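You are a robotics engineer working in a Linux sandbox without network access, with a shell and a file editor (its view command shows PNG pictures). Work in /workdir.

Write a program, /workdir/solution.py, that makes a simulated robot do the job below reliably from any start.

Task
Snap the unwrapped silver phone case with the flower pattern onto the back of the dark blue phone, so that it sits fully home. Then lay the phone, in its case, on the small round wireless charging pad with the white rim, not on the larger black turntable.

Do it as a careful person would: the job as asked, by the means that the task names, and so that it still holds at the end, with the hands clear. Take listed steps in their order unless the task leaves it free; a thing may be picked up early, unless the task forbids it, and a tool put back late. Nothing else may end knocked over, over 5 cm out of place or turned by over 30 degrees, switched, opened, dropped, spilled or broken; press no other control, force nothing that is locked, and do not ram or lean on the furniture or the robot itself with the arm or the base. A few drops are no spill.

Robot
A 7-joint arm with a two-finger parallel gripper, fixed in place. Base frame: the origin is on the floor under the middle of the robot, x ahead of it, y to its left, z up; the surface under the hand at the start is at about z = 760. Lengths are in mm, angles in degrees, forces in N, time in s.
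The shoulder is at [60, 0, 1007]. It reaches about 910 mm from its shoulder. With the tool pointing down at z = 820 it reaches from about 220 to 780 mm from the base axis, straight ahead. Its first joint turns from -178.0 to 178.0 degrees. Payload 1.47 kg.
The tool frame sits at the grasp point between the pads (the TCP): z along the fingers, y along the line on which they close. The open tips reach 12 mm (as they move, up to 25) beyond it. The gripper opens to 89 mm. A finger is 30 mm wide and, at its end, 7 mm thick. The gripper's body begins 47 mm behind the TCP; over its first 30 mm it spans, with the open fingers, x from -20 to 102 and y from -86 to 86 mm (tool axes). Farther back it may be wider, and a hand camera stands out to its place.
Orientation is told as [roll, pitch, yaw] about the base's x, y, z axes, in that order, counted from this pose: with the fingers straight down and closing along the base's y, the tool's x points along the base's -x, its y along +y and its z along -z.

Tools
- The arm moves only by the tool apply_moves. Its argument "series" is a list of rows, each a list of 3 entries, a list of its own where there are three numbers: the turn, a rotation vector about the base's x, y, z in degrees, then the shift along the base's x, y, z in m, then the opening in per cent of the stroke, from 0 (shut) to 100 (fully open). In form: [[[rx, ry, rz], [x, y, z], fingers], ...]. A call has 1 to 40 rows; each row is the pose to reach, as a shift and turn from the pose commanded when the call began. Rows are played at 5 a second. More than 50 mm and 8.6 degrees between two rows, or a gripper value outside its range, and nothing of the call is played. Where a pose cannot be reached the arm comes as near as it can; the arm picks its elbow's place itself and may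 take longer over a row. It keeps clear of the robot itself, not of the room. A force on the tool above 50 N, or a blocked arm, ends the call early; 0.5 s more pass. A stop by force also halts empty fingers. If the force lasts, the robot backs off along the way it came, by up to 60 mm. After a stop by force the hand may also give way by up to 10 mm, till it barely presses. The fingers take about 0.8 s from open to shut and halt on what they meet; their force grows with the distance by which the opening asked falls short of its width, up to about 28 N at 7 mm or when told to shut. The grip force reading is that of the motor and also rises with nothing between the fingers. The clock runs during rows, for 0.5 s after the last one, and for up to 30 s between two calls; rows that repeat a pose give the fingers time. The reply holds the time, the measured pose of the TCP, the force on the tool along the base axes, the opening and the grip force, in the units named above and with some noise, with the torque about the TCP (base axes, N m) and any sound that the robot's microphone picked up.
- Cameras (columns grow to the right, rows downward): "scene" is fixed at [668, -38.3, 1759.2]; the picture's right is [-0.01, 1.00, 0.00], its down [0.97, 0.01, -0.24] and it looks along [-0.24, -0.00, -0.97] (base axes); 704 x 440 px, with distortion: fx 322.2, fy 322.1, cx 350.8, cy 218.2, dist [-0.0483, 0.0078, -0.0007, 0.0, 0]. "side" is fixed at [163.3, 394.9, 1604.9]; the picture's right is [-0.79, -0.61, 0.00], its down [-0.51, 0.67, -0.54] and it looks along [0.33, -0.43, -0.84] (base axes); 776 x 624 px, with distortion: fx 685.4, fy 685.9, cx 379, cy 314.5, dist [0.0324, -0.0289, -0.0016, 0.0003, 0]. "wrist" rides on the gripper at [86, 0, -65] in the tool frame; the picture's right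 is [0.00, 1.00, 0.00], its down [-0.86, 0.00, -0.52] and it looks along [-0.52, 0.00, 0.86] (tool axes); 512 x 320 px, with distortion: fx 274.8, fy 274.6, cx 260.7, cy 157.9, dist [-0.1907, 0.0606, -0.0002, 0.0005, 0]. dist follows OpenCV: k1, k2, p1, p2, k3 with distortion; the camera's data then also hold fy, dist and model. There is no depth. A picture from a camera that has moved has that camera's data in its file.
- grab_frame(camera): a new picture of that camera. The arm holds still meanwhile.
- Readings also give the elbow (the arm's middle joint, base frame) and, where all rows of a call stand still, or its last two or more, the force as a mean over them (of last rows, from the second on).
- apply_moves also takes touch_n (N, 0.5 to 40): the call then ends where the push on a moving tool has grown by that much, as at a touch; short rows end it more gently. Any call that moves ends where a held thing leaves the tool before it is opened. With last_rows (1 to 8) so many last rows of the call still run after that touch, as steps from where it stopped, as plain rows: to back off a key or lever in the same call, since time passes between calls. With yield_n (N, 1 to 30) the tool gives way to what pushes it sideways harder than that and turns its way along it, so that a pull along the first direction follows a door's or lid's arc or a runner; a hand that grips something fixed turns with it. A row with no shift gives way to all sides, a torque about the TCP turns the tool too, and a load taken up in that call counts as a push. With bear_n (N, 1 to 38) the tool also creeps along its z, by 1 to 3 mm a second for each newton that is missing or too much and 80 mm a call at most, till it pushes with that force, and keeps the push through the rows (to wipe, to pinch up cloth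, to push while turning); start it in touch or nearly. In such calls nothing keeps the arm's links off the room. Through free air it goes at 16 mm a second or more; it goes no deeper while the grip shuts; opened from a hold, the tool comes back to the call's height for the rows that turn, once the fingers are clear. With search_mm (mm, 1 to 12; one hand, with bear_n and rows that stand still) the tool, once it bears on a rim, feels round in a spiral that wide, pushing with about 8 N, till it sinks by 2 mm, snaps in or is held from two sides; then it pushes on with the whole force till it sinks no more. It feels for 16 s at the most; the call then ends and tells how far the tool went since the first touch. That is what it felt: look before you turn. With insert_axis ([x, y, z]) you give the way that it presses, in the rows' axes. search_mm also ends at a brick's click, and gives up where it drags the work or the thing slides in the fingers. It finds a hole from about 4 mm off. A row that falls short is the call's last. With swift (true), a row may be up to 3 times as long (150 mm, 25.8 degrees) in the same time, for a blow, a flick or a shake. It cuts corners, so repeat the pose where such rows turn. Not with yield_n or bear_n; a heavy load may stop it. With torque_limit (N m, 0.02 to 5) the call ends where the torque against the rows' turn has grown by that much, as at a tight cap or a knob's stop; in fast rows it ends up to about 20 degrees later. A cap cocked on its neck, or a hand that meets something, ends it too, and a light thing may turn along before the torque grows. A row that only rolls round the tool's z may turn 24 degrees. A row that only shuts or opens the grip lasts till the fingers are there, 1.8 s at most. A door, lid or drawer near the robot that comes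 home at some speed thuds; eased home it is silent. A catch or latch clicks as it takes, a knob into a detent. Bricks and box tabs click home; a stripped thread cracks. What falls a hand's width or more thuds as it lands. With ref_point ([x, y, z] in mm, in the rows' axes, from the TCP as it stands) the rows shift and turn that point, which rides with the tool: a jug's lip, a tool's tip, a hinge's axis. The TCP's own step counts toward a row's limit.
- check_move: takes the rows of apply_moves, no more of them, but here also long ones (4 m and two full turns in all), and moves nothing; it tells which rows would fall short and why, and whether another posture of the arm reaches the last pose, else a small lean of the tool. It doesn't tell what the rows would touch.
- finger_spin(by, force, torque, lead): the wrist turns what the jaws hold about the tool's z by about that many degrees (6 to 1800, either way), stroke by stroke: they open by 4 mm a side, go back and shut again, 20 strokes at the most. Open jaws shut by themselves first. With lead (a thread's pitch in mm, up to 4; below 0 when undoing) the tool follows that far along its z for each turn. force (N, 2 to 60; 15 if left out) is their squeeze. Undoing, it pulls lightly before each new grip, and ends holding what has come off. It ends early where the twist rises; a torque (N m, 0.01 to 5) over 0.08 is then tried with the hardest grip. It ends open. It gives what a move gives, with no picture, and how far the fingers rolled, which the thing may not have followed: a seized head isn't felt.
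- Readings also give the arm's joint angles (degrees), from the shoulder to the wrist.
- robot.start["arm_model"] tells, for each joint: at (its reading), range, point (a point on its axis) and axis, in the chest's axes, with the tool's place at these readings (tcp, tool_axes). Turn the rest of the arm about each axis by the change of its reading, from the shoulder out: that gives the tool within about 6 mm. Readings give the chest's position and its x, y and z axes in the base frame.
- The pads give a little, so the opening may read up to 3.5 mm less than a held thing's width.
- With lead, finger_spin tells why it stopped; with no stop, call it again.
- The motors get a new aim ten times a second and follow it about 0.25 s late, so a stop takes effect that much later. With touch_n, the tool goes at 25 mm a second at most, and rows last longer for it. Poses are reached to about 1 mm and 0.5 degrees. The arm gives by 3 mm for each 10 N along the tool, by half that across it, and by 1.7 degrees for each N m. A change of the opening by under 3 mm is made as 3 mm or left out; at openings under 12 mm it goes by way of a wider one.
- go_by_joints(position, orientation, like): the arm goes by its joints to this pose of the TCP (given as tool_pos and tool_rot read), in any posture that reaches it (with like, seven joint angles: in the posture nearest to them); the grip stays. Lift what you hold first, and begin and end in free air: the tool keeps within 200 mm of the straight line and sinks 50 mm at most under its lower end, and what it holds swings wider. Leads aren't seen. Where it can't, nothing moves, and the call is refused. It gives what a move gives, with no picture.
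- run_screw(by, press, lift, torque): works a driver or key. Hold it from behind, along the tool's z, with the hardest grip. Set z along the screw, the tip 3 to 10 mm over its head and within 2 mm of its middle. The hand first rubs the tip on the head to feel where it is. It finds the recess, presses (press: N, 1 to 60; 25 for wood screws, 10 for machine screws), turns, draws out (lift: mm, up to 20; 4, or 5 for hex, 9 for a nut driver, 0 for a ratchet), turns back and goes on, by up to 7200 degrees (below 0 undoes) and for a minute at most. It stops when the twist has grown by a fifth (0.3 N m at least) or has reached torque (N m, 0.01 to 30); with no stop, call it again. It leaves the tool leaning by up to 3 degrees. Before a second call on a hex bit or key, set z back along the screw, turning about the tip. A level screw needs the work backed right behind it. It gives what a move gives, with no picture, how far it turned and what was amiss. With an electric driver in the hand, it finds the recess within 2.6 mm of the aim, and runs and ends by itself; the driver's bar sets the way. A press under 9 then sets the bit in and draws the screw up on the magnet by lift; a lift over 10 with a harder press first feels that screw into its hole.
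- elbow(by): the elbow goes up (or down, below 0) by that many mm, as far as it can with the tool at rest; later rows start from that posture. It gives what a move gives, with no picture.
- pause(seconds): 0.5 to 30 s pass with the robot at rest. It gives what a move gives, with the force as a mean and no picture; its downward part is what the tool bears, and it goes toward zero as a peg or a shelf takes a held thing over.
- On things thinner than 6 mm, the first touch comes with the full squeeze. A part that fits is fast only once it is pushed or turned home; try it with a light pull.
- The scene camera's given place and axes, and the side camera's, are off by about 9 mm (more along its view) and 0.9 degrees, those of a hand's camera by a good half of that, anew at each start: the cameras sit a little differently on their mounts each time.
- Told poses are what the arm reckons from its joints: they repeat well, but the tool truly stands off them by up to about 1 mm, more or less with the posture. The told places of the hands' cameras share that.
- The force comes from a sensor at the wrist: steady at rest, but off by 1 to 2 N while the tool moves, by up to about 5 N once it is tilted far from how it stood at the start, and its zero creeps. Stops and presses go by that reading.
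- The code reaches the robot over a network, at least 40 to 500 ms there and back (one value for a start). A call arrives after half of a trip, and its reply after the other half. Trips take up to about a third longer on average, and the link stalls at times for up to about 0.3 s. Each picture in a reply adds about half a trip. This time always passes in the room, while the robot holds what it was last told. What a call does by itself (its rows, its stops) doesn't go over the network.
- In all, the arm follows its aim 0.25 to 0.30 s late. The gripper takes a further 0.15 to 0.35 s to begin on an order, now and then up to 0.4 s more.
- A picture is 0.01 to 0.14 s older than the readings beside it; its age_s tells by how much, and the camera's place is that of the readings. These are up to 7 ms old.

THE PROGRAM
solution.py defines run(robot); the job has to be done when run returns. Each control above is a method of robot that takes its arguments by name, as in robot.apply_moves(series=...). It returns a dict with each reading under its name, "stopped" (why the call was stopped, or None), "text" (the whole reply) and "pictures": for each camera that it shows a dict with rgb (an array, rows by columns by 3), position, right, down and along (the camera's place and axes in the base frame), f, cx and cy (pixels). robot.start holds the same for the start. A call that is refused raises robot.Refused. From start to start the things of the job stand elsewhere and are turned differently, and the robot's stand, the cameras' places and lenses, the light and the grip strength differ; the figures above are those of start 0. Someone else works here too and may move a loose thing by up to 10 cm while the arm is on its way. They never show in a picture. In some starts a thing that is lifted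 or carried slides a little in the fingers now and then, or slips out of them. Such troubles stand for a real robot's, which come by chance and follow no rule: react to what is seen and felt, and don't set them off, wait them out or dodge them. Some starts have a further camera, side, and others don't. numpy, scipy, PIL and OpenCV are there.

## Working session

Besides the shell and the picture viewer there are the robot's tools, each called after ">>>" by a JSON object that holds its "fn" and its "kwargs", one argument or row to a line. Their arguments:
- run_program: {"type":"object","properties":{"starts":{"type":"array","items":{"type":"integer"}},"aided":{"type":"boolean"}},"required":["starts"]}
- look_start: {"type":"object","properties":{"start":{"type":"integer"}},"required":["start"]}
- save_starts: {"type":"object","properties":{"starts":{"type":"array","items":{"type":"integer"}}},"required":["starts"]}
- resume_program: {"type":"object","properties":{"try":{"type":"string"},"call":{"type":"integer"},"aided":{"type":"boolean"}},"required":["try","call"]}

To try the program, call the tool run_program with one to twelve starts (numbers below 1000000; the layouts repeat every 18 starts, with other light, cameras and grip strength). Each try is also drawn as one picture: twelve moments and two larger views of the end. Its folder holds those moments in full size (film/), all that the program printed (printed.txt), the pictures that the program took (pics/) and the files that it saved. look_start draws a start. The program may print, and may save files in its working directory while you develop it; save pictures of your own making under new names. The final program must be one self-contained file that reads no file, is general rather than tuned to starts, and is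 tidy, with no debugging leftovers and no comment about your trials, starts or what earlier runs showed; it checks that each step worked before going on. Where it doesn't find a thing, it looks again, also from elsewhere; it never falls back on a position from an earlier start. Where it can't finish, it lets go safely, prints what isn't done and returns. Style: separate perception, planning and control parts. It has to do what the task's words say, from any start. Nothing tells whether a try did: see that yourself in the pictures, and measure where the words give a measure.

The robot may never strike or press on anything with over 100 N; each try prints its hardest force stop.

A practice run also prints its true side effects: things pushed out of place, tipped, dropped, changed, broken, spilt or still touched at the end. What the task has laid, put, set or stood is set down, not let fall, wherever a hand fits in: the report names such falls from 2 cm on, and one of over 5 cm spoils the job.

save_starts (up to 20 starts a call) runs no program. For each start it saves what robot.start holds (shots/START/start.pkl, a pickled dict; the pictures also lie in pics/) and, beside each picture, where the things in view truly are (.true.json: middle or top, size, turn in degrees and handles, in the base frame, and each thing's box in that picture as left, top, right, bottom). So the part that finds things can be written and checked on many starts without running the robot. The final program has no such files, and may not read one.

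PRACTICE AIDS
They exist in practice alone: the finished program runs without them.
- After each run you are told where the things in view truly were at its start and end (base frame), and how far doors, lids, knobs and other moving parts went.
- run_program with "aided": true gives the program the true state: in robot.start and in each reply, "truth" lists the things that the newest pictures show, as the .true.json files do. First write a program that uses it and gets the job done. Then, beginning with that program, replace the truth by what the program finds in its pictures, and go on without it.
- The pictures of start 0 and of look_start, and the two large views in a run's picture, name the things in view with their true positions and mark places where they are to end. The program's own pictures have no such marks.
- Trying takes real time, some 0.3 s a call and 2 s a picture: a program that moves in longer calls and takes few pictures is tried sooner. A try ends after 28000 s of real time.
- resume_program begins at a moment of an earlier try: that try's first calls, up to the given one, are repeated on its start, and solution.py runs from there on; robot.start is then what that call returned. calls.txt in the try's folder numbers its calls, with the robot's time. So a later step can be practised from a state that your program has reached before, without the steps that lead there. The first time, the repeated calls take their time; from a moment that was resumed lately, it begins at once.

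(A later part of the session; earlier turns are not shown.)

>>> {"fn": "run_program", "kwargs": {
  "starts": [300,301,302,303,304,305,306,307,308,309,310,311]
}}

```text
start 300: the program ran to its end; ended at 132 s after 86 calls; force stops 0; side effects: none; picture: runs/028_start300/film.png
truly, at the start (base frame, mm): phone middle [507.0, 261.0, 765.0], turned 49.0 degrees; charging pad top [800.0, 80.0, 769.0], turned -90.0 degrees; spray pump middle [525.0, -335.0, 891.0], slid to -0.0 (shut 0.0, open 6.0); screen cleaner spray middle [525.0, -335.0, 819.0], turned -90.0 degrees; microfibre cloth middle [544.0, -152.0, 761.0], its own corners [[468.0, -86.0, 761.0], [479.0, -223.0, 761.0], [616.0, -217.0, 761.0], [605.0, -80.0, 761.0]], 100% lying open; silver flower phone case middle [370.0, 50.0, 766.0], turned -90.0 degrees; printer 7 key middle [666.0, -258.0, 813.0], slid to -0.0 (shut 0.0, open 2.0); printer 8 key middle [666.0, -286.0, 813.0], slid to -0.0 (shut 0.0, open 2.0); printer 9 key middle [666.0, -314.0, 813.0], slid to -0.0 (shut 0.0, open 2.0); printer print key middle [666.0, -342.0, 813.0], slid to -0.0 (shut 0.0, open 2.0); printer 4 key middle [691.0, -258.0, 813.0], slid to -0.0 (shut 0.0, open 2.0); printer 5 key middle [691.0, -286.0, 813.0], slid to -0.0 (shut 0.0, open 2.0); printer 6 key middle [691.0, -314.0, 813.0], slid to -0.0 (shut 0.0, open 2.0); printer 0 key middle [691.0, -342.0, 813.0], slid to -0.0 (shut 0.0, open 2.0); turntable power key middle [682.0, -95.0, 776.0], slid to -0.0 (shut 0.0, open 2.0); printer 1 key middle [716.0, -258.0, 813.0], slid to -0.0 (shut 0.0, open 2.0)
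truly, at the end (base frame, mm): phone middle [801.0, 81.0, 774.0], turned 97.0 degrees; charging pad top [800.0, 80.0, 769.0], turned -90.0 degrees; volume up key middle [754.0, 117.0, 773.0], slid to -0.0 (shut 0.0, open 1.0); silver flower phone case middle [801.0, 81.0, 775.0], turned 97.0 degrees; volume down key middle [766.0, 118.0, 773.0], slid to -0.0 (shut 0.0, open 1.0); wireless charging pad middle [800.0, 80.0, 764.0], turned -90.0 degrees; wireless charging pad plug middle [954.0, 80.0, 880.0], turned -90.0 degrees; wireless charging pad cord middle [916.0, 82.0, 786.0]; turntable platter middle [760.0, -95.0, 796.0], turned to -0.0 degrees (shut 0.0, open 360.0); display turntable middle [760.0, -95.0, 775.0], turned -90.0 degrees; display turntable plug middle [954.0, -95.0, 880.0], turned -90.0 degrees; display turntable cord middle [911.0, -92.0, 785.0]; clear argyle phone case middle [875.0, 359.0, 766.0], turned -88.0 degrees; empty case bag middle [869.0, 357.0, 760.0]; microfibre cloth middle [544.0, -152.0, 761.0], its own corners [[468.0, -86.0, 761.0], [479.0, -223.0, 761.0], [616.0, -217.0, 761.0], [605.0, -80.0, 761.0]], 100% lying open; printer 1 key middle [716.0, -258.0, 813.0], slid to -0.0 (shut 0.0, open 2.0)
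truly, parts that move: spray pump slides from 0 (shut) to 6 (open) mm: -0 at the start, -0 to -0 on the way, -0 at the end; printer 7 key slides from 0 (shut) to 2 (open) mm: -0 at the start, -0 to -0 on the way, -0 at the end; printer 8 key slides from 0 (shut) to 2 (open) mm: -0 at the start, -0 to -0 on the way, -0 at the end; printer 9 key slides from 0 (shut) to 2 (open) mm: -0 at the start, -0 to -0 on the way, -0 at the end; printer print key slides from 0 (shut) to 2 (open) mm: -0 at the start, -0 to -0 on the way, -0 at the end; printer 4 key slides from 0 (shut) to 2 (open) mm: -0 at the start, -0 to -0 on the way, -0 at the end; printer 5 key slides from 0 (shut) to 2 (open) mm: -0 at the start, -0 to -0 on the way, -0 at the end; printer 6 key slides from 0 (shut) to 2 (open) mm: -0 at the start, -0 to -0 on the way, -0 at the end
Done: the case is snapped on and the phone lies on the charging pad.

start 301: the program ran to its end; ended at 165 s after 97 calls; force stops 0; side effects: none; picture: runs/028_start301/film.png
truly, at the start (base frame, mm): phone middle [311.0, 400.0, 765.0], turned -164.0 degrees; charging pad top [800.0, 80.0, 769.0], turned -90.0 degrees; silver flower phone case middle [370.0, 50.0, 766.0], turned -90.0 degrees; microfibre cloth middle [544.0, -152.0, 761.0], its own corners [[468.0, -86.0, 761.0], [479.0, -224.0, 761.0], [616.0, -217.0, 761.0], [605.0, -80.0, 761.0]], 100% lying open; spray pump middle [525.0, -335.0, 891.0], slid to -0.0 (shut 0.0, open 6.0); turntable power key middle [682.0, -95.0, 776.0], slid to -0.0 (shut 0.0, open 2.0); printer 7 key middle [666.0, -258.0, 813.0], slid to -0.0 (shut 0.0, open 2.0); screen cleaner spray middle [525.0, -335.0, 819.0], turned -90.0 degrees; printer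 4 key middle [691.0, -258.0, 813.0], slid to -0.0 (shut 0.0, open 2.0); printer 8 key middle [666.0, -286.0, 813.0], slid to -0.0 (shut 0.0, open 2.0); turntable platter middle [760.0, -95.0, 796.0], turned to -0.0 degrees (shut 0.0, open 360.0); printer 1 key middle [716.0, -258.0, 813.0], slid to -0.0 (shut 0.0, open 2.0); printer 5 key middle [691.0, -286.0, 813.0], slid to -0.0 (shut 0.0, open 2.0); display turntable middle [760.0, -95.0, 775.0], turned -90.0 degrees; printer 9 key middle [666.0, -314.0, 813.0], slid to -0.0 (shut 0.0, open 2.0); printer 2 key middle [716.0, -286.0, 813.0], slid to -0.0 (shut 0.0, open 2.0)
truly, at the end (base frame, mm): phone middle [800.0, 81.0, 774.0], turned 96.0 degrees; charging pad top [800.0, 80.0, 769.0], turned -90.0 degrees; silver flower phone case middle [800.0, 81.0, 775.0], turned 96.0 degrees; wireless charging pad middle [800.0, 80.0, 764.0], turned -90.0 degrees; wireless charging pad plug middle [954.0, 80.0, 880.0], turned -90.0 degrees; wireless charging pad cord middle [916.0, 82.0, 786.0]; turntable platter middle [760.0, -95.0, 796.0], turned to -0.0 degrees (shut 0.0, open 360.0); display turntable middle [760.0, -95.0, 775.0], turned -90.0 degrees; display turntable plug middle [954.0, -95.0, 880.0], turned -90.0 degrees; display turntable cord middle [911.0, -92.0, 785.0]; clear argyle phone case middle [875.0, 359.0, 766.0], turned -88.0 degrees; empty case bag middle [869.0, 357.0, 760.0]; microfibre cloth middle [544.0, -152.0, 761.0], its own corners [[468.0, -86.0, 761.0], [479.0, -224.0, 761.0], [616.0, -217.0, 761.0], [605.0, -80.0, 761.0]], 100% lying open; printer 1 key middle [716.0, -258.0, 813.0], slid to -0.0 (shut 0.0, open 2.0); printer 4 key middle [691.0, -258.0, 813.0], slid to -0.0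 (shut 0.0, open 2.0); red flower phone case middle [716.0, 408.0, 767.0], turned -84.0 degrees
truly, parts that move: spray pump slides from 0 (shut) to 6 (open) mm: -0 at the start, -0 to -0 on the way, -0 at the end; turntable power key slides from 0 (shut) to 2 (open) mm: -0 at the start, -0 to -0 on the way, -0 at the end; printer 7 key slides from 0 (shut) to 2 (open) mm: -0 at the start, -0 to -0 on the way, -0 at the end; printer 4 key slides from 0 (shut) to 2 (open) mm: -0 at the start, -0 to -0 on the way, -0 at the end; printer 8 key slides from 0 (shut) to 2 (open) mm: -0 at the start, -0 to -0 on the way, -0 at the end; turntable platter turns from 0 (shut) to 360 (open) degrees: -0 at the start, -0 to -0 on the way, -0 at the end; printer 1 key slides from 0 (shut) to 2 (open) mm: -0 at the start, -0 to -0 on the way, -0 at the end; printer 5 key slides from 0 (shut) to 2 (open) mm: -0 at the start, -0 to -0 on the way, -0 at the end
Done: the case is snapped on and the phone lies on the charging pad.

start 302: the program ran to its end; ended at 131 s after 83 calls; force stops 0; side effects: none; picture: runs/028_start302/film.png
truly, at the start (base frame, mm): phone middle [331.0, 248.0, 765.0], turned 49.0 degrees; charging pad top [800.0, 130.0, 769.0], turned -90.0 degrees; microfibre cloth middle [544.0, -102.0, 761.0], its own corners [[468.0, -36.0, 761.0], [479.0, -174.0, 761.0], [616.0, -167.0, 761.0], [605.0, -30.0, 761.0]], 100% lying open; silver flower phone case middle [370.0, 100.0, 766.0], turned -90.0 degrees; spray pump middle [525.0, -285.0, 891.0], slid to -0.0 (shut 0.0, open 6.0); turntable power key middle [682.0, -45.0, 776.0], slid to -0.0 (shut 0.0, open 2.0); screen cleaner spray middle [525.0, -285.0, 819.0], turned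 -90.0 degrees; printer 7 key middle [666.0, -208.0, 813.0], slid to -0.0 (shut 0.0, open 2.0); printer 4 key middle [691.0, -208.0, 813.0], slid to -0.0 (shut 0.0, open 2.0); printer 8 key middle [666.0, -236.0, 813.0], slid to -0.0 (shut 0.0, open 2.0); turntable platter middle [760.0, -45.0, 796.0], turned to -0.0 degrees (shut 0.0, open 360.0); printer 5 key middle [691.0, -236.0, 813.0], slid to -0.0 (shut 0.0, open 2.0); printer 1 key middle [716.0, -208.0, 813.0], slid to -0.0 (shut 0.0, open 2.0); printer 9 key middle [666.0, -264.0, 813.0], slid to -0.0 (shut 0.0, open 2.0); display turntable middle [760.0, -45.0, 775.0], turned -90.0 degrees; printer 2 key middle [716.0, -236.0, 813.0], slid to -0.0 (shut 0.0, open 2.0)
truly, at the end (base frame, mm): phone middle [801.0, 131.0, 774.0], turned 100.0 degrees; charging pad top [800.0, 130.0, 769.0], turned -90.0 degrees; silver flower phone case middle [801.0, 131.0, 775.0], turned 100.0 degrees; wireless charging pad middle [800.0, 130.0, 764.0], turned -90.0 degrees; wireless charging pad plug middle [954.0, 130.0, 880.0], turned -90.0 degrees; turntable platter middle [760.0, -45.0, 796.0], turned to -0.0 degrees (shut 0.0, open 360.0); wireless charging pad cord middle [916.0, 132.0, 786.0]; display turntable middle [760.0, -45.0, 775.0], turned -90.0 degrees; display turntable plug middle [954.0, -45.0, 880.0], turned -90.0 degrees; display turntable cord middle [911.0, -42.0, 785.0]; clear argyle phone case middle [875.0, 409.0, 766.0], turned -88.0 degrees; empty case bag middle [869.0, 407.0, 760.0]; microfibre cloth middle [544.0, -102.0, 761.0], its own corners [[468.0, -36.0, 761.0], [479.0, -174.0, 761.0], [616.0, -167.0, 761.0], [605.0, -30.0, 761.0]], 100% lying open; printer 1 key middle [716.0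, -208.0, 813.0], slid to -0.0 (shut 0.0, open 2.0); printer 4 key middle [691.0, -208.0, 813.0], slid to -0.0 (shut 0.0, open 2.0); red flower phone case middle [716.0, 458.0, 767.0], turned -84.0 degrees
truly, parts that move: spray pump slides from 0 (shut) to 6 (open) mm: -0 at the start, -0 to -0 on the way, -0 at the end; turntable power key slides from 0 (shut) to 2 (open) mm: -0 at the start, -0 to -0 on the way, -0 at the end; printer 7 key slides from 0 (shut) to 2 (open) mm: -0 at the start, -0 to -0 on the way, -0 at the end; printer 4 key slides from 0 (shut) to 2 (open) mm: -0 at the start, -0 to -0 on the way, -0 at the end; printer 8 key slides from 0 (shut) to 2 (open) mm: -0 at the start, -0 to -0 on the way, -0 at the end; turntable platter turns from 0 (shut) to 360 (open) degrees: -0 at the start, -0 to -0 on the way, -0 at the end; printer 5 key slides from 0 (shut) to 2 (open) mm: -0 at the start, -0 to -0 on the way, -0 at the end; printer 1 key slides from 0 (shut) to 2 (open) mm: -0 at the start, -0 to -0 on the way, -0 at the end
Done: the case is snapped on and the phone lies on the charging pad.

start 303: the program ran to its end; ended at 197 s after 133 calls; force stops 0; side effects: none; picture: runs/028_start303/film.png
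truly, at the start (base frame, mm): phone middle [553.0, 253.0, 765.0], turned -165.0 degrees; charging pad top [800.0, 80.0, 769.0], turned -90.0 degrees; silver flower phone case middle [370.0, 50.0, 766.0], turned -90.0 degrees
truly, at the end (base frame, mm): phone middle [801.0, 79.0, 774.0], turned 96.0 degrees; charging pad top [800.0, 80.0, 769.0], turned -90.0 degrees; silver flower phone case middle [801.0, 79.0, 775.0], turned 96.0 degrees; wireless charging pad middle [800.0, 80.0, 764.0], turned -90.0 degrees; wireless charging pad plug middle [954.0, 80.0, 880.0], turned -90.0 degrees; wireless charging pad cord middle [916.0, 82.0, 786.0]; turntable platter middle [760.0, -95.0, 796.0], turned to -0.0 degrees (shut 0.0, open 360.0); display turntable middle [760.0, -95.0, 775.0], turned -90.0 degrees; display turntable plug middle [954.0, -95.0, 880.0], turned -90.0 degrees; display turntable cord middle [911.0, -92.0, 785.0]; clear argyle phone case middle [877.0, 360.0, 766.0], turned -89.0 degrees; empty case bag middle [869.0, 357.0, 760.0]; microfibre cloth middle [544.0, -152.0, 761.0], its own corners [[468.0, -86.0, 761.0], [479.0, -224.0, 761.0], [616.0, -217.0, 761.0], [605.0, -80.0, 761.0]], 100% lying open; printer 1 key middle [716.0, -258.0, 813.0], slid to -0.0 (shut 0.0, open 2.0); printer 4 key middle [691.0, -258.0, 813.0], slid to -0.0 (shut 0.0, open 2.0); printer 7 key middle [666.0, -258.0, 813.0], slid to -0.0 (shut 0.0, open 2.0)
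truly, parts that move: turntable power key slides from 0 (shut) to 2 (open) mm: -0 at the start, -0 to -0 on the way, -0 at the end; spray pump slides from 0 (shut) to 6 (open) mm: -0 at the start, -0 to -0 on the way, -0 at the end; turntable platter turns from 0 (shut) to 360 (open) degrees: -0 at the start, -0 to -0 on the way, -0 at the end; printer 7 key slides from 0 (shut) to 2 (open) mm: -0 at the start, -0 to -0 on the way, -0 at the end; printer 4 key slides from 0 (shut) to 2 (open) mm: -0 at the start, -0 to -0 on the way, -0 at the end; printer 8 key slides from 0 (shut) to 2 (open) mm: -0 at the start, -0 to -0 on the way, -0 at the end; volume up key slides from 0 (shut) to 1 (open) mm: -0 at the start, -0 to -0 on the way, -0 at the end; volume down key slides from 0 (shut) to 1 (open) mm: -0 at the start, -0 to -0 on the way, -0 at the end
Setback: the case does not meet the phone where it was.
Setback: stopped in row 23: the held thing left the tool; the commanded pose is now the measured one.
Done: the case is snapped on and the phone lies on the charging pad.

start 304: the program ran to its end; ended at 119 s after 85 calls; force stops 0; side effects: none; picture: runs/028_start304/film.png
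truly, at the start (base frame, mm): phone middle [422.0, 315.0, 765.0], turned -87.0 degrees; charging pad top [800.0, 80.0, 769.0], turned -90.0 degrees; silver flower phone case middle [370.0, 50.0, 766.0], turned -90.0 degrees
truly, at the end (base frame, mm): phone middle [800.0, 79.0, 774.0], turned -84.0 degrees; charging pad top [800.0, 80.0, 769.0], turned -90.0 degrees; silver flower phone case middle [800.0, 79.0, 775.0], turned -84.0 degrees; wireless charging pad middle [800.0, 80.0, 764.0], turned -90.0 degrees; wireless charging pad plug middle [954.0, 80.0, 880.0], turned -90.0 degrees; wireless charging pad cord middle [916.0, 82.0, 786.0]; turntable platter middle [760.0, -95.0, 796.0], turned to -0.0 degrees (shut 0.0, open 360.0); display turntable middle [760.0, -95.0, 775.0], turned -90.0 degrees; display turntable cord middle [911.0, -92.0, 785.0]; clear argyle phone case middle [875.0, 359.0, 766.0], turned -88.0 degrees; empty case bag middle [869.0, 357.0, 760.0]; microfibre cloth middle [544.0, -152.0, 761.0], its own corners [[468.0, -86.0, 761.0], [479.0, -224.0, 761.0], [616.0, -217.0, 761.0], [605.0, -80.0, 761.0]], 100% lying open; printer 1 key middle [716.0, -258.0, 813.0], slid to -0.0 (shut 0.0, open 2.0); printer 4 key middle [691.0, -258.0, 813.0], slid to -0.0 (shut 0.0, open 2.0); red flower phone case middle [716.0, 408.0, 767.0], turned -84.0 degrees; printer 7 key middle [666.0, -258.0, 813.0], slid to -0.0 (shut 0.0, open 2.0)
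truly, parts that move: spray pump slides from 0 (shut) to 6 (open) mm: -0 at the start, -0 to -0 on the way, -0 at the end; turntable platter turns from 0 (shut) to 360 (open) degrees: -0 at the start, -0 to -0 on the way, -0 at the end; printer 7 key slides from 0 (shut) to 2 (open) mm: -0 at the start, -0 to -0 on the way, -0 at the end; printer 4 key slides from 0 (shut) to 2 (open) mm: -0 at the start, -0 to -0 on the way, -0 at the end; printer 8 key slides from 0 (shut) to 2 (open) mm: -0 at the start, -0 to -0 on the way, -0 at the end; volume down key slides from 0 (shut) to 1 (open) mm: -0 at the start, -0 to -0 on the way, -0 at the end; volume up key slides from 0 (shut) to 1 (open) mm: -0 at the start, -0 to -0 on the way, -0 at the end; printer 1 key slides from 0 (shut) to 2 (open) mm: -0 at the start, -0 to -0 on the way, -0 at the end
Done: the case is snapped on and the phone lies on the charging pad.

start 305: the program ran to its end; ended at 260 s after 172 calls; force stops 0; side effects: none; picture: runs/028_start305/film.png
truly, at the start (base frame, mm): phone middle [578.0, 234.0, 765.0], turned 179.0 degrees; charging pad top [800.0, 80.0, 769.0], turned -90.0 degrees; microfibre cloth middle [544.0, -152.0, 761.0], its own corners [[468.0, -86.0, 761.0], [479.0, -224.0, 761.0], [616.0, -217.0, 761.0], [605.0, -80.0, 761.0]], 100% lying open; silver flower phone case middle [370.0, 50.0, 766.0], turned -90.0 degrees; turntable power key middle [682.0, -95.0, 776.0], slid to -0.0 (shut 0.0, open 2.0); screen cleaner spray middle [525.0, -335.0, 819.0], turned -90.0 degrees; printer 7 key middle [666.0, -258.0, 813.0], slid to -0.0 (shut 0.0, open 2.0); printer 4 key middle [691.0, -258.0, 813.0], slid to -0.0 (shut 0.0, open 2.0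); printer 8 key middle [666.0, -286.0, 813.0], slid to -0.0 (shut 0.0, open 2.0); turntable platter middle [760.0, -95.0, 796.0], turned to -0.0 degrees (shut 0.0, open 360.0); printer 5 key middle [691.0, -286.0, 813.0], slid to -0.0 (shut 0.0, open 2.0); printer 1 key middle [716.0, -258.0, 813.0], slid to -0.0 (shut 0.0, open 2.0); printer 9 key middle [666.0, -314.0, 813.0], slid to -0.0 (shut 0.0, open 2.0); display turntable middle [760.0, -95.0, 775.0], turned -90.0 degrees; printer 2 key middle [716.0, -286.0, 813.0], slid to -0.0 (shut 0.0, open 2.0); printer 6 key middle [691.0, -314.0, 813.0], slid to -0.0 (shut 0.0, open 2.0)
truly, at the end (base frame, mm): phone middle [801.0, 81.0, 774.0], turned 96.0 degrees; charging pad top [800.0, 80.0, 769.0], turned -90.0 degrees; silver flower phone case middle [801.0, 81.0, 775.0], turned 96.0 degrees; wireless charging pad middle [800.0, 80.0, 764.0], turned -90.0 degrees; wireless charging pad plug middle [954.0, 80.0, 880.0], turned -90.0 degrees; wireless charging pad cord middle [916.0, 82.0, 786.0]; turntable platter middle [760.0, -95.0, 796.0], turned to -0.0 degrees (shut 0.0, open 360.0); display turntable middle [760.0, -95.0, 775.0], turned -90.0 degrees; display turntable plug middle [954.0, -95.0, 880.0], turned -90.0 degrees; display turntable cord middle [911.0, -92.0, 785.0]; clear argyle phone case middle [875.0, 359.0, 766.0], turned -88.0 degrees; empty case bag middle [869.0, 357.0, 760.0]; microfibre cloth middle [544.0, -152.0, 761.0], its own corners [[468.0, -86.0, 761.0], [479.0, -224.0, 761.0], [616.0, -217.0, 761.0], [605.0, -80.0, 761.0]], 100% lying open; printer 1 key middle [716.0, -258.0, 813.0], slid to -0.0 (shut 0.0, open 2.0); printer 4 key middle [691.0, -258.0, 813.0], slid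 to -0.0 (shut 0.0, open 2.0); red flower phone case middle [716.0, 408.0, 767.0], turned -84.0 degrees
truly, parts that move: turntable power key slides from 0 (shut) to 2 (open) mm: -0 at the start, -0 to -0 on the way, -0 at the end; printer 7 key slides from 0 (shut) to 2 (open) mm: -0 at the start, -0 to -0 on the way, -0 at the end; printer 4 key slides from 0 (shut) to 2 (open) mm: -0 at the start, -0 to -0 on the way, -0 at the end; printer 8 key slides from 0 (shut) to 2 (open) mm: -0 at the start, -0 to -0 on the way, -0 at the end; turntable platter turns from 0 (shut) to 360 (open) degrees: -0 at the start, -0 to -0 on the way, -0 at the end; printer 5 key slides from 0 (shut) to 2 (open) mm: -0 at the start, -0 to -0 on the way, -0 at the end; printer 1 key slides from 0 (shut) to 2 (open) mm: -0 at the start, -0 to -0 on the way, -0 at the end; printer 9 key slides from 0 (shut) to 2 (open) mm: -0 at the start, -0 to -0 on the way, -0 at the end
Setback: stopped in row 17: the held thing left the tool; the commanded pose is now the measured one.
Setback: stopped in row 1: the held thing left the tool; the commanded pose is now the measured one.
Setback: the case is not in the fingers.
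Done: the case is snapped on and the phone lies on the charging pad.

start 306: the program ran to its end; ended at 142 s after 97 calls; force stops 0; side effects: none; picture: runs/028_start306/film.png
truly, at the start (base frame, mm): phone middle [374.0, 202.0, 765.0], turned 78.0 degrees; charging pad top [850.0, 30.0, 769.0], turned -90.0 degrees; silver flower phone case middle [420.0, 0.0, 766.0], turned -90.0 degrees; microfibre cloth middle [594.0, -202.0, 761.0], its own corners [[518.0, -136.0, 761.0], [529.0, -274.0, 761.0], [666.0, -267.0, 761.0], [655.0, -130.0, 761.0]], 100% lying open
truly, at the end (base frame, mm): phone middle [850.0, 29.0, 774.0], turned 92.0 degrees; charging pad top [850.0, 30.0, 769.0], turned -90.0 degrees; silver flower phone case middle [850.0, 29.0, 775.0], turned 92.0 degrees; wireless charging pad middle [850.0, 30.0, 764.0], turned -90.0 degrees; turntable platter middle [810.0, -145.0, 796.0], turned to -0.0 degrees (shut 0.0, open 360.0); wireless charging pad plug middle [1004.0, 30.0, 880.0], turned -90.0 degrees; wireless charging pad cord middle [966.0, 32.0, 786.0]; display turntable middle [810.0, -145.0, 775.0], turned -90.0 degrees; turntable power key middle [732.0, -145.0, 776.0], slid to -0.0 (shut 0.0, open 2.0); display turntable plug middle [1004.0, -145.0, 880.0], turned -90.0 degrees; display turntable cord middle [961.0, -142.0, 785.0]; microfibre cloth middle [594.0, -202.0, 761.0], its own corners [[518.0, -136.0, 761.0], [529.0, -274.0, 761.0], [666.0, -267.0, 761.0], [655.0, -130.0, 761.0]], 100% lying open; clear argyle phone case middle [925.0, 309.0, 766.0], turned -88.0 degrees; empty case bag middle [919.0, 307.0, 760.0]; printer 1 key middle [766.0, -308.0, 813.0], slid to -0.0 (shut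 0.0, open 2.0); printer 4 key middle [741.0, -308.0, 813.0], slid to -0.0 (shut 0.0, open 2.0)
truly, parts that move: turntable power key slides from 0 (shut) to 2 (open) mm: -0 at the start, -0 to -0 on the way, -0 at the end; spray pump slides from 0 (shut) to 6 (open) mm: -0 at the start, -0 to -0 on the way, -0 at the end; turntable platter turns from 0 (shut) to 360 (open) degrees: -0 at the start, -0 to -0 on the way, -0 at the end; printer 7 key slides from 0 (shut) to 2 (open) mm: -0 at the start, -0 to -0 on the way, -0 at the end; printer 4 key slides from 0 (shut) to 2 (open) mm: -0 at the start, -0 to -0 on the way, -0 at the end; printer 8 key slides from 0 (shut) to 2 (open) mm: -0 at the start, -0 to -0 on the way, -0 at the end; phone power key slides from 0 (shut) to 1 (open) mm: -0 at the start, -0 to -0 on the way, -0 at the end; printer 1 key slides from 0 (shut) to 2 (open) mm: -0 at the start, -0 to -0 on the way, -0 at the end
Done: the case is snapped on and the phone lies on the charging pad.

start 307: the program ran to its end; ended at 192 s after 142 calls; force stops 0; side effects: none; picture: runs/028_start307/film.png
truly, at the start (base frame, mm): phone middle [414.0, 344.0, 765.0], turned -124.0 degrees; charging pad top [850.0, 30.0, 769.0], turned -90.0 degrees; spray pump middle [575.0, -385.0, 891.0], slid to -0.0 (shut 0.0, open 6.0); screen cleaner spray middle [575.0, -385.0, 819.0], turned -90.0 degrees; microfibre cloth middle [594.0, -202.0, 761.0], its own corners [[518.0, -136.0, 761.0], [529.0, -273.0, 761.0], [666.0, -267.0, 761.0], [655.0, -130.0, 761.0]], 100% lying open; printer 7 key middle [716.0, -308.0, 813.0], slid to -0.0 (shut 0.0, open 2.0); printer 8 key middle [716.0, -336.0, 813.0], slid to -0.0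 (shut 0.0, open 2.0); printer 9 key middle [716.0, -364.0, 813.0], slid to -0.0 (shut 0.0, open 2.0); printer print key middle [716.0, -392.0, 813.0], slid to -0.0 (shut 0.0, open 2.0); printer 4 key middle [741.0, -308.0, 813.0], slid to -0.0 (shut 0.0, open 2.0); printer 5 key middle [741.0, -336.0, 813.0], slid to -0.0 (shut 0.0, open 2.0); printer 6 key middle [741.0, -364.0, 813.0], slid to -0.0 (shut 0.0, open 2.0); printer 0 key middle [741.0, -392.0, 813.0], slid to -0.0 (shut 0.0, open 2.0); printer 1 key middle [766.0, -308.0, 813.0], slid to -0.0 (shut 0.0, open 2.0); printer 2 key middle [766.0, -336.0, 813.0], slid to -0.0 (shut 0.0, open 2.0); silver flower phone case middle [420.0, 0.0, 766.0], turned -90.0 degrees
truly, at the end (base frame, mm): phone middle [852.0, 30.0, 774.0], turned -88.0 degrees; charging pad top [850.0, 30.0, 769.0], turned -90.0 degrees; silver flower phone case middle [852.0, 30.0, 775.0], turned -88.0 degrees; wireless charging pad middle [850.0, 30.0, 764.0], turned -90.0 degrees; turntable platter middle [810.0, -145.0, 796.0], turned to -0.0 degrees (shut 0.0, open 360.0); wireless charging pad plug middle [1004.0, 30.0, 880.0], turned -90.0 degrees; wireless charging pad cord middle [966.0, 32.0, 786.0]; display turntable middle [810.0, -145.0, 775.0], turned -90.0 degrees; display turntable plug middle [1004.0, -145.0, 880.0], turned -90.0 degrees; display turntable cord middle [961.0, -142.0, 785.0]; microfibre cloth middle [594.0, -202.0, 761.0], its own corners [[518.0, -136.0, 761.0], [529.0, -273.0, 761.0], [666.0, -267.0, 761.0], [655.0, -130.0, 761.0]], 100% lying open; clear argyle phone case middle [925.0, 309.0, 766.0], turned -88.0 degrees; empty case bag middle [919.0, 307.0, 760.0]; printer 1 key middle [766.0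, -308.0, 813.0], slid to -0.0 (shut 0.0, open 2.0); printer 4 key middle [741.0, -308.0, 813.0], slid to -0.0 (shut 0.0, open 2.0); printer 7 key middle [716.0, -308.0, 813.0], slid to -0.0 (shut 0.0, open 2.0)
truly, parts that move: spray pump slides from 0 (shut) to 6 (open) mm: -0 at the start, -0 to -0 on the way, -0 at the end; printer 7 key slides from 0 (shut) to 2 (open) mm: -0 at the start, -0 to -0 on the way, -0 at the end; printer 8 key slides from 0 (shut) to 2 (open) mm: -0 at the start, -0 to -0 on the way, -0 at the end; printer 9 key slides from 0 (shut) to 2 (open) mm: -0 at the start, -0 to -0 on the way, -0 at the end; printer print key slides from 0 (shut) to 2 (open) mm: -0 at the start, -0 to -0 on the way, -0 at the end; printer 4 key slides from 0 (shut) to 2 (open) mm: -0 at the start, -0 to -0 on the way, -0 at the end; printer 5 key slides from 0 (shut) to 2 (open) mm: -0 at the start, -0 to -0 on the way, -0 at the end; printer 6 key slides from 0 (shut) to 2 (open) mm: -0 at the start, -0 to -0 on the way, -0 at the end
Done: the case is snapped on and the phone lies on the charging pad.

start 308: the program ran to its end; ended at 181 s after 134 calls; force stops 0; side effects: none; picture: runs/028_start308/film.png
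truly, at the start (base frame, mm): phone middle [620.0, 64.0, 765.0], turned 29.0 degrees; charging pad top [850.0, 80.0, 769.0], turned -90.0 degrees; silver flower phone case middle [420.0, 50.0, 766.0], turned -90.0 degrees; microfibre cloth middle [594.0, -152.0, 761.0], its own corners [[518.0, -86.0, 761.0], [529.0, -224.0, 761.0], [666.0, -217.0, 761.0], [655.0, -80.0, 761.0]], 100% lying open
truly, at the end (base frame, mm): phone middle [851.0, 80.0, 774.0], turned 96.0 degrees; charging pad top [850.0, 80.0, 769.0], turned -90.0 degrees; silver flower phone case middle [851.0, 80.0, 775.0], turned 96.0 degrees; wireless charging pad middle [850.0, 80.0, 764.0], turned -90.0 degrees; turntable platter middle [810.0, -95.0, 796.0], turned to -0.0 degrees (shut 0.0, open 360.0); wireless charging pad plug middle [1004.0, 80.0, 880.0], turned -90.0 degrees; wireless charging pad cord middle [966.0, 82.0, 786.0]; display turntable middle [810.0, -95.0, 775.0], turned -90.0 degrees; display turntable plug middle [1004.0, -95.0, 880.0], turned -90.0 degrees; display turntable cord middle [961.0, -92.0, 785.0]; microfibre cloth middle [594.0, -152.0, 761.0], its own corners [[518.0, -86.0, 761.0], [529.0, -224.0, 761.0], [666.0, -217.0, 761.0], [655.0, -80.0, 761.0]], 100% lying open; clear argyle phone case middle [925.0, 359.0, 766.0], turned -88.0 degrees; empty case bag middle [919.0, 357.0, 760.0]; printer 1 key middle [766.0, -258.0, 813.0], slid to -0.0 (shut 0.0, open 2.0); printer 4 key middle [741.0, -258.0, 813.0], slid to -0.0 (shut 0.0, open 2.0); printer 7 key middle [716.0, -258.0, 813.0], slid to -0.0 (shut 0.0, open 2.0)
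truly, parts that move: spray pump slides from 0 (shut) to 6 (open) mm: -0 at the start, -0 to -0 on the way, -0 at the end; turntable platter turns from 0 (shut) to 360 (open) degrees: -0 at the start, -0 to -0 on the way, -0 at the end; printer 7 key slides from 0 (shut) to 2 (open) mm: -0 at the start, -0 to -0 on the way, -0 at the end; printer 4 key slides from 0 (shut) to 2 (open) mm: -0 at the start, -0 to -0 on the way, -0 at the end; printer 8 key slides from 0 (shut) to 2 (open) mm: -0 at the start, -0 to -0 on the way, -0 at the end; printer 1 key slides from 0 (shut) to 2 (open) mm: -0 at the start, -0 to -0 on the way, -0 at the end; printer 5 key slides from 0 (shut) to 2 (open) mm: -0 at the start, -0 to -0 on the way, -0 at the end; phone power key slides from 0 (shut) to 1 (open) mm: -0 at the start, -0 to -0 on the way, -0 at the end
Setback: stopped in row 12: the held thing left the tool; the commanded pose is now the measured one.
Done: the case is snapped on and the phone lies on the charging pad.

start 309: the program ran to its end; ended at 158 s after 89 calls; force stops 0; side effects: none; picture: runs/028_start309/film.png
truly, at the start (base frame, mm): phone middle [266.0, 351.0, 765.0], turned 152.0 degrees; charging pad top [800.0, 80.0, 769.0], turned -90.0 degrees; silver flower phone case middle [370.0, 50.0, 766.0], turned -90.0 degrees
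truly, at the end (base frame, mm): phone middle [801.0, 81.0, 774.0], turned 96.0 degrees; charging pad top [800.0, 80.0, 769.0], turned -90.0 degrees; silver flower phone case middle [801.0, 81.0, 775.0], turned 96.0 degrees; wireless charging pad middle [800.0, 80.0, 764.0], turned -90.0 degrees; wireless charging pad plug middle [954.0, 80.0, 880.0], turned -90.0 degrees; wireless charging pad cord middle [916.0, 82.0, 786.0]; turntable platter middle [760.0, -95.0, 796.0], turned to -0.0 degrees (shut 0.0, open 360.0); display turntable middle [760.0, -95.0, 775.0], turned -90.0 degrees; display turntable plug middle [954.0, -95.0, 880.0], turned -90.0 degrees; display turntable cord middle [911.0, -92.0, 785.0]; clear argyle phone case middle [875.0, 359.0, 766.0], turned -88.0 degrees; empty case bag middle [869.0, 357.0, 760.0]; microfibre cloth middle [544.0, -152.0, 761.0], its own corners [[468.0, -86.0, 761.0], [479.0, -224.0, 761.0], [616.0, -217.0, 761.0], [605.0, -80.0, 761.0]], 100% lying open; printer 1 key middle [716.0, -258.0, 813.0], slid to -0.0 (shut 0.0, open 2.0); printer 4 key middle [691.0, -258.0, 813.0], slid to -0.0 (shut 0.0, open 2.0); printer 7 key middle [666.0, -258.0, 813.0], slid to -0.0 (shut 0.0, open 2.0)
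truly, parts that move: turntable power key slides from 0 (shut) to 2 (open) mm: -0 at the start, -0 to -0 on the way, -0 at the end; spray pump slides from 0 (shut) to 6 (open) mm: -0 at the start, -0 to -0 on the way, -0 at the end; turntable platter turns from 0 (shut) to 360 (open) degrees: -0 at the start, -0 to -0 on the way, -0 at the end; printer 7 key slides from 0 (shut) to 2 (open) mm: -0 at the start, -0 to -0 on the way, -0 at the end; printer 4 key slides from 0 (shut) to 2 (open) mm: -0 at the start, -0 to -0 on the way, -0 at the end; printer 8 key slides from 0 (shut) to 2 (open) mm: -0 at the start, -0 to -0 on the way, -0 at the end; phone power key slides from 0 (shut) to 1 (open) mm: -0 at the start, -0 to -0 on the way, -0 at the end; printer 1 key slides from 0 (shut) to 2 (open) mm: -0 at the start, -0 to -0 on the way, -0 at the end
Done: the case is snapped on and the phone lies on the charging pad.

start 310: the program ran to its end; ended at 210 s after 124 calls; force stops 0; side effects: none; picture: runs/028_start310/film.png
truly, at the start (base frame, mm): phone middle [617.0, 224.0, 765.0], turned -120.0 degrees; charging pad top [800.0, 30.0, 769.0], turned -90.0 degrees; spray pump middle [525.0, -385.0, 891.0], slid to -0.0 (shut 0.0, open 6.0); microfibre cloth middle [544.0, -202.0, 761.0], its own corners [[468.0, -136.0, 761.0], [479.0, -274.0, 761.0], [616.0, -267.0, 761.0], [605.0, -130.0, 761.0]], 100% lying open; silver flower phone case middle [370.0, 0.0, 766.0], turned -90.0 degrees; screen cleaner spray middle [525.0, -385.0, 819.0], turned -90.0 degrees; turntable power key middle [682.0, -145.0, 776.0], slid to -0.0 (shut 0.0, open 2.0); printer 7 key middle [666.0, -308.0, 813.0], slid to -0.0 (shut 0.0, open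 2.0); printer 8 key middle [666.0, -336.0, 813.0], slid to -0.0 (shut 0.0, open 2.0); printer 4 key middle [691.0, -308.0, 813.0], slid to -0.0 (shut 0.0, open 2.0); printer 5 key middle [691.0, -336.0, 813.0], slid to -0.0 (shut 0.0, open 2.0); printer 9 key middle [666.0, -364.0, 813.0], slid to -0.0 (shut 0.0, open 2.0); printer 1 key middle [716.0, -308.0, 813.0], slid to -0.0 (shut 0.0, open 2.0); turntable platter middle [760.0, -145.0, 796.0], turned to -0.0 degrees (shut 0.0, open 360.0); printer 6 key middle [691.0, -364.0, 813.0], slid to -0.0 (shut 0.0, open 2.0); printer 2 key middle [716.0, -336.0, 813.0], slid to -0.0 (shut 0.0, open 2.0)
truly, at the end (base frame, mm): phone middle [799.0, 30.0, 774.0], turned -88.0 degrees; charging pad top [800.0, 30.0, 769.0], turned -90.0 degrees; silver flower phone case middle [799.0, 30.0, 775.0], turned -88.0 degrees; wireless charging pad middle [800.0, 30.0, 764.0], turned -90.0 degrees; wireless charging pad plug middle [954.0, 30.0, 880.0], turned -90.0 degrees; wireless charging pad cord middle [915.0, 32.0, 786.0]; turntable platter middle [760.0, -145.0, 796.0], turned to -0.0 degrees (shut 0.0, open 360.0); display turntable middle [760.0, -145.0, 775.0], turned -90.0 degrees; turntable power key middle [682.0, -145.0, 776.0], slid to -0.0 (shut 0.0, open 2.0); display turntable plug middle [954.0, -145.0, 880.0], turned -90.0 degrees; display turntable cord middle [911.0, -142.0, 785.0]; clear argyle phone case middle [875.0, 309.0, 766.0], turned -88.0 degrees; empty case bag middle [869.0, 307.0, 760.0]; microfibre cloth middle [544.0, -202.0, 761.0], its own corners [[468.0, -136.0, 761.0], [479.0, -274.0, 761.0], [616.0, -267.0, 761.0], [605.0, -130.0, 761.0]], 100% lying open; printer 1 key middle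 [716.0, -308.0, 813.0], slid to -0.0 (shut 0.0, open 2.0); printer 4 key middle [691.0, -308.0, 813.0], slid to -0.0 (shut 0.0, open 2.0)
truly, parts that move: spray pump slides from 0 (shut) to 6 (open) mm: -0 at the start, -0 to -0 on the way, -0 at the end; turntable power key slides from 0 (shut) to 2 (open) mm: -0 at the start, -0 to -0 on the way, -0 at the end; printer 7 key slides from 0 (shut) to 2 (open) mm: -0 at the start, -0 to -0 on the way, -0 at the end; printer 8 key slides from 0 (shut) to 2 (open) mm: -0 at the start, -0 to -0 on the way, -0 at the end; printer 4 key slides from 0 (shut) to 2 (open) mm: -0 at the start, -0 to -0 on the way, -0 at the end; printer 5 key slides from 0 (shut) to 2 (open) mm: -0 at the start, -0 to -0 on the way, -0 at the end; printer 9 key slides from 0 (shut) to 2 (open) mm: -0 at the start, -0 to -0 on the way, -0 at the end; printer 1 key slides from 0 (shut) to 2 (open) mm: -0 at the start, -0 to -0 on the way, -0 at the end
Setback: stopped in row 23: the held thing left the tool; the commanded pose is now the measured one.
Done: the case is snapped on and the phone lies on the charging pad.

start 311: the program ran to its end; ended at 141 s after 89 calls; force stops 0; side effects: none; picture: runs/028_start311/film.png
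truly, at the start (base frame, mm): phone middle [324.0, 191.0, 765.0], turned 174.0 degrees; charging pad top [850.0, 80.0, 769.0], turned -90.0 degrees; silver flower phone case middle [420.0, 50.0, 766.0], turned -90.0 degrees
truly, at the end (base frame, mm): phone middle [851.0, 80.0, 774.0], turned 96.0 degrees; charging pad top [850.0, 80.0, 769.0], turned -90.0 degrees; silver flower phone case middle [851.0, 80.0, 775.0], turned 96.0 degrees; wireless charging pad middle [850.0, 80.0, 764.0], turned -90.0 degrees; turntable platter middle [810.0, -95.0, 796.0], turned to -0.0 degrees (shut 0.0, open 360.0); wireless charging pad plug middle [1004.0, 80.0, 880.0], turned -90.0 degrees; wireless charging pad cord middle [966.0, 82.0, 786.0]; display turntable middle [810.0, -95.0, 775.0], turned -90.0 degrees; display turntable plug middle [1004.0, -95.0, 880.0], turned -90.0 degrees; display turntable cord middle [961.0, -92.0, 785.0]; microfibre cloth middle [594.0, -152.0, 761.0], its own corners [[518.0, -86.0, 761.0], [529.0, -224.0, 761.0], [666.0, -217.0, 761.0], [655.0, -80.0, 761.0]], 100% lying open; clear argyle phone case middle [925.0, 359.0, 766.0], turned -88.0 degrees; empty case bag middle [919.0, 357.0, 760.0]; printer 1 key middle [766.0, -258.0, 813.0], slid to -0.0 (shut 0.0, open 2.0); printer 4 key middle [741.0, -258.0, 813.0], slid to -0.0 (shut 0.0, open 2.0); printer 7 key middle [716.0, -258.0, 813.0], slid to -0.0 (shut 0.0, open 2.0)
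truly, parts that move: turntable power key slides from 0 (shut) to 2 (open) mm: -0 at the start, -0 to -0 on the way, -0 at the end; spray pump slides from 0 (shut) to 6 (open) mm: -0 at the start, -0 to -0 on the way, -0 at the end; turntable platter turns from 0 (shut) to 360 (open) degrees: -0 at the start, -0 to -0 on the way, -0 at the end; printer 7 key slides from 0 (shut) to 2 (open) mm: -0 at the start, -0 to -0 on the way, -0 at the end; printer 4 key slides from 0 (shut) to 2 (open) mm: -0 at the start, -0 to -0 on the way, -0 at the end; printer 8 key slides from 0 (shut) to 2 (open) mm: -0 at the start, -0 to -0 on the way, -0 at the end; phone power key slides from 0 (shut) to 1 (open) mm: -0 at the start, -0 to -0 on the way, -0 at the end; printer 1 key slides from 0 (shut) to 2 (open) mm: -0 at the start, -0 to -0 on the way, -0 at the end
Done: the case is snapped on and the phone lies on the charging pad.
```

View /workdir/runs/028_start303/film.png

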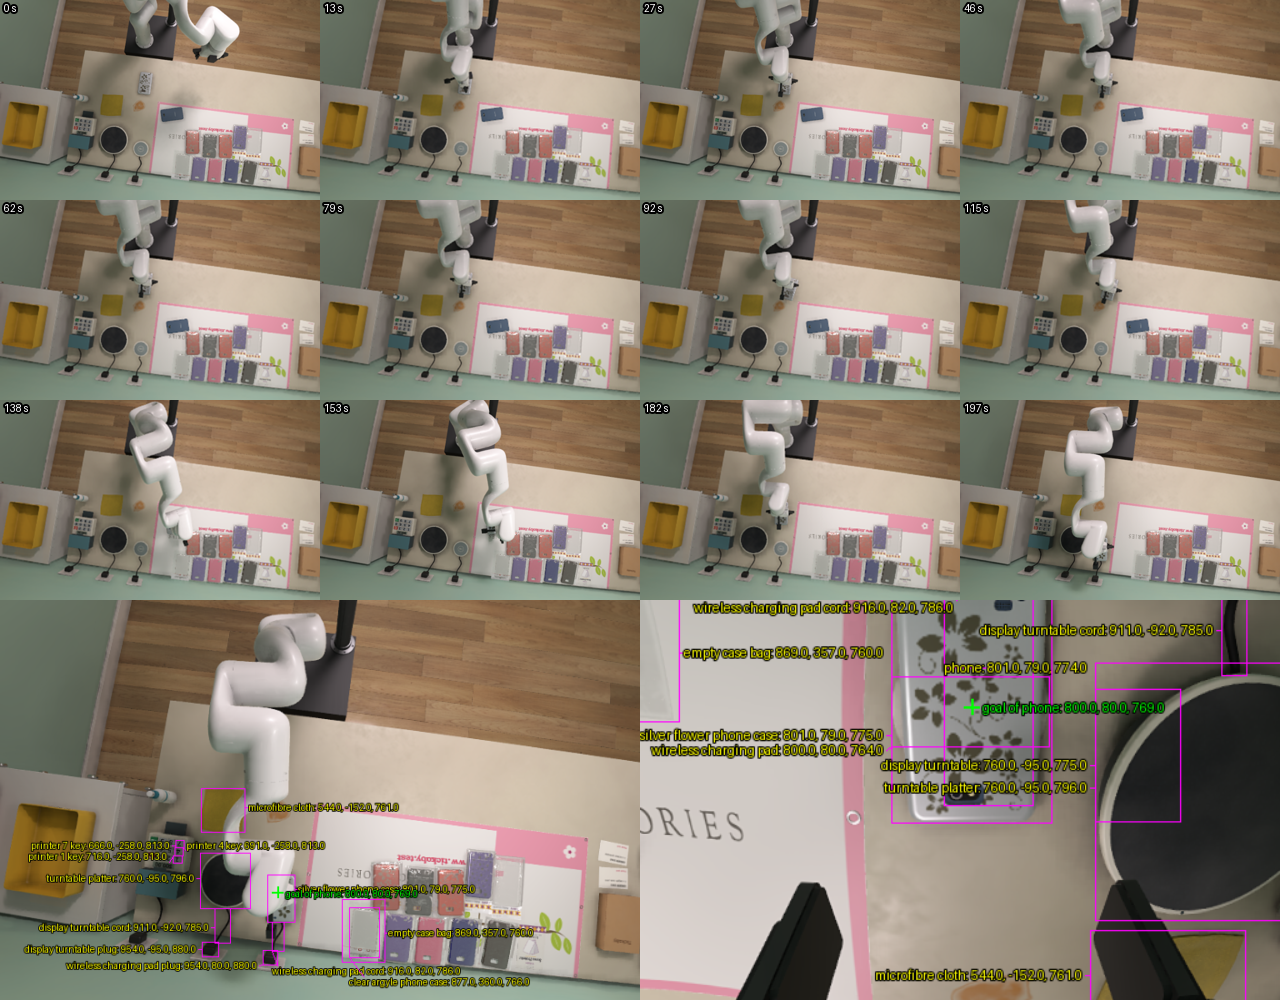

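View /workdir/runs/028_start305/film.png

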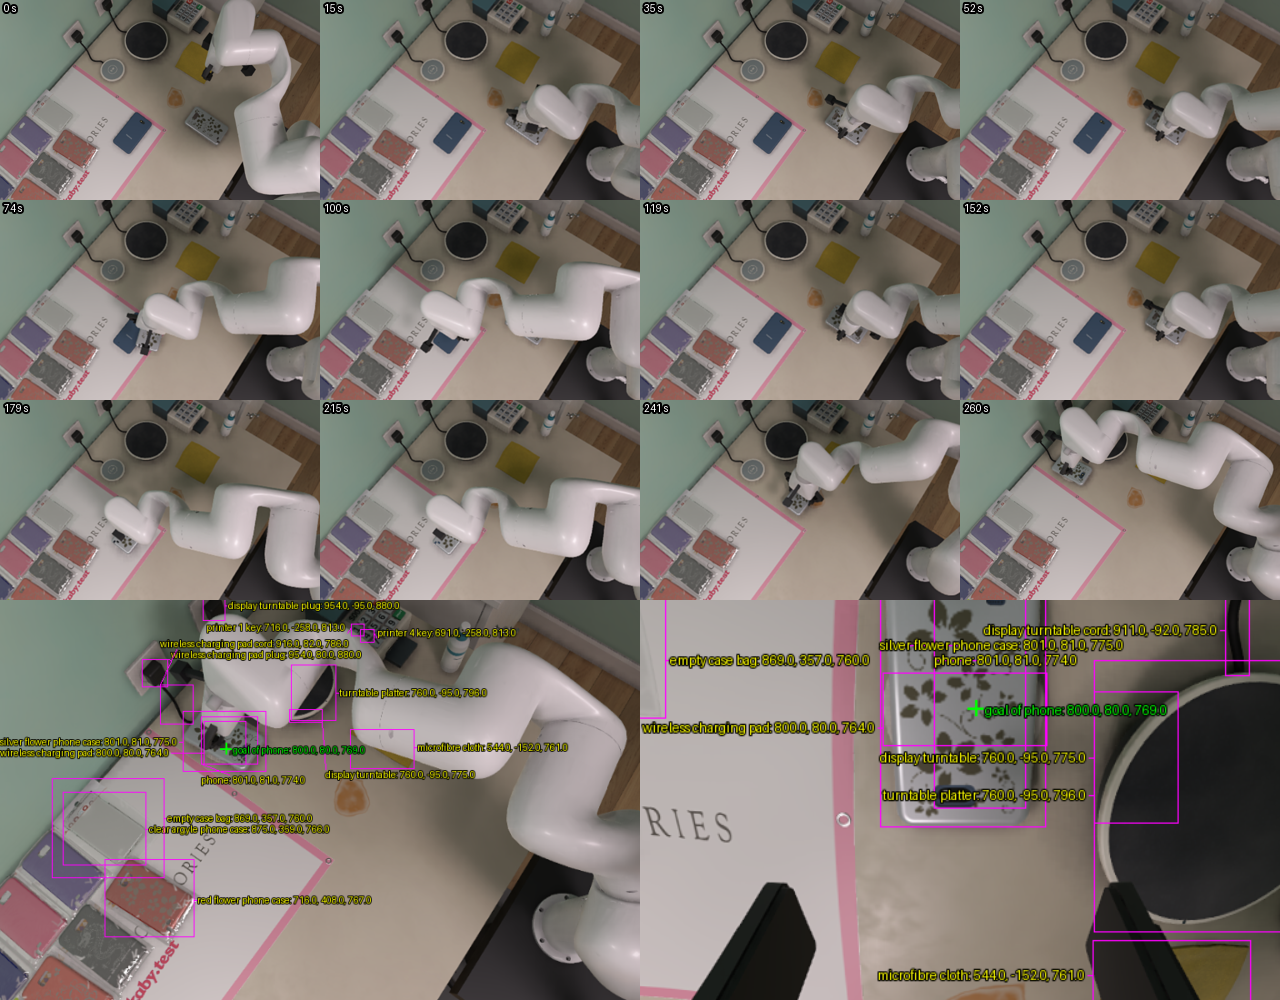

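```bash
cd /workdir && ls runs/028_start303 runs/028_start303/pics | head -80; cut -c1-200 runs/028_start303/calls.txt | sed -n 1,140p
```

```text
runs/028_start303:
calls.txt
film
film.png
pics
printed.txt
solution.py

runs/028_start303/pics:
000_scene.json
000_scene.png
000_side.json
000_side.png
000_wrist.json
000_wrist.png
001_scene.json
001_scene.png
005_wrist.json
005_wrist.png
007_wrist.json
007_wrist.png
010_wrist.json
010_wrist.png
012_wrist.json
012_wrist.png
015_wrist.json
015_wrist.png
017_wrist.json
017_wrist.png
020_wrist.json
020_wrist.png
022_wrist.json
022_wrist.png
023_scene.json
023_scene.png
026_wrist.json
026_wrist.png
034_wrist.json
034_wrist.png
039_wrist.json
039_wrist.png
042_wrist.json
042_wrist.png
045_wrist.json
045_wrist.png
052_wrist.json
052_wrist.png
055_wrist.json
055_wrist.png
061_wrist.json
061_wrist.png
066_wrist.json
066_wrist.png
069_wrist.json
069_wrist.png
076_wrist.json
076_wrist.png
079_wrist.json
079_wrist.png
081_wrist.json
081_wrist.png
086_wrist.json
086_wrist.png
090_wrist.json
090_wrist.png
095_wrist.json
095_wrist.png
098_wrist.json
098_wrist.png
106_wrist.json
106_wrist.png
119_wrist.json
119_wrist.png
120_scene.json
120_scene.png
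121_scene.json
121_scene.png
123_wrist.json
123_wrist.png
131_wrist.json
1 0.1 s grab_frame
2 3.7 s apply_moves
3 6.7 s go_by_joints
4 6.8 s grab_frame
5 10.3 s apply_moves
6 10.4 s grab_frame
7 13.1 s apply_moves
8 13.2 s grab_frame
9 15.3 s apply_moves
10 15.3 s grab_frame
11 18.4 s apply_moves
12 18.5 s grab_frame
13 21.6 s apply_moves
14 21.7 s grab_frame
15 23.8 s apply_moves
16 23.8 s grab_frame
17 27.0 s apply_moves
18 27.0 s grab_frame
19 27.2 s grab_frame
20 33.5 s apply_moves
21 33.5 s grab_frame
22 37.5 s apply_moves
23 38.4 s apply_moves
24 39.2 s apply_moves
25 40.0 s apply_moves
26 40.8 s apply_moves
27 41.9 s pause
28 42.0 s grab_frame
29 44.0 s apply_moves
30 45.6 s apply_moves
31 46.8 s apply_moves
32 46.8 s grab_frame
33 51.1 s apply_moves
34 51.2 s grab_frame
35 57.1 s apply_moves
36 57.1 s grab_frame
37 59.6 s apply_moves
38 61.2 s apply_moves
39 62.3 s apply_moves
40 63.3 s apply_moves
41 64.1 s apply_moves
42 64.1 s grab_frame
43 67.6 s apply_moves
44 67.7 s grab_frame
45 71.6 s apply_moves
46 72.6 s apply_moves
47 73.3 s apply_moves
48 74.5 s pause
49 74.5 s grab_frame
50 76.7 s apply_moves
51 78.2 s apply_moves
52 79.4 s apply_moves
53 79.4 s grab_frame
54 84.9 s apply_moves
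55 85.0 s grab_frame
56 91.8 s apply_moves
57 94.0 s apply_moves
58 95.1 s apply_moves
59 95.9 s apply_moves
60 96.7 s apply_moves
61 96.7 s grab_frame
62 99.4 s apply_moves
63 99.4 s grab_frame
64 103.2 s apply_moves
65 103.3 s grab_frame
66 107.5 s apply_moves
67 108.4 s apply_moves
68 109.6 s pause
69 109.6 s grab_frame
70 110.6 s apply_moves
71 111.3 s apply_moves
72 112.5 s pause
73 112.5 s grab_frame
74 114.7 s apply_moves
75 116.4 s apply_moves
76 117.6 s apply_moves
77 117.6 s grab_frame
78 122.5 s apply_moves
79 122.6 s grab_frame
80 123.5 s apply_moves
81 125.3 s apply_moves
82 127.2 s apply_moves
83 128.4 s apply_moves
84 129.4 s apply_moves
85 130.2 s apply_moves
86 130.2 s grab_frame
87 133.6 s apply_moves
88 135.6 s apply_moves
89 137.5 s apply_moves
90 139.5 s apply_moves
91 141.4 s apply_moves
92 143.4 s apply_moves
93 145.4 s apply_moves
94 146.3 s apply_moves
95 149.5 s apply_moves
96 152.7 s apply_moves
97 152.7 s grab_frame
98 152.9 s grab_frame
99 153.2 s grab_frame
100 157.6 s apply_moves
101 157.7 s grab_frame
102 160.1 s apply_moves
103 160.1 s check_move
104 163.6 s apply_moves
105 164.6 s apply_moves
106 165.5 s apply_moves
107 166.6 s pause
108 166.7 s grab_frame
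109 167.6 s apply_moves
110 168.8 s pause
111 168.8 s grab_frame
112 170.9 s apply_moves
113 172.5 s apply_moves
114 173.7 s apply_moves
115 173.7 s grab_frame
116 175.0 s pause
117 178.9 s apply_moves
118 179.0 s grab_frame
119 182.3 s apply_moves
120 182.3 s grab_frame
121 182.5 s grab_frame
122 186.7 s apply_moves
123 186.8 s grab_frame
124 187.7 s apply_moves
125 188.4 s apply_moves
126 189.2 s apply_moves
127 190.9 s apply_moves
128 192.4 s apply_moves
129 193.8 s apply_moves
130 194.7 s apply_moves
131 195.7 s apply_moves
132 195.7 s grab_frame
133 197.2 s apply_moves
```

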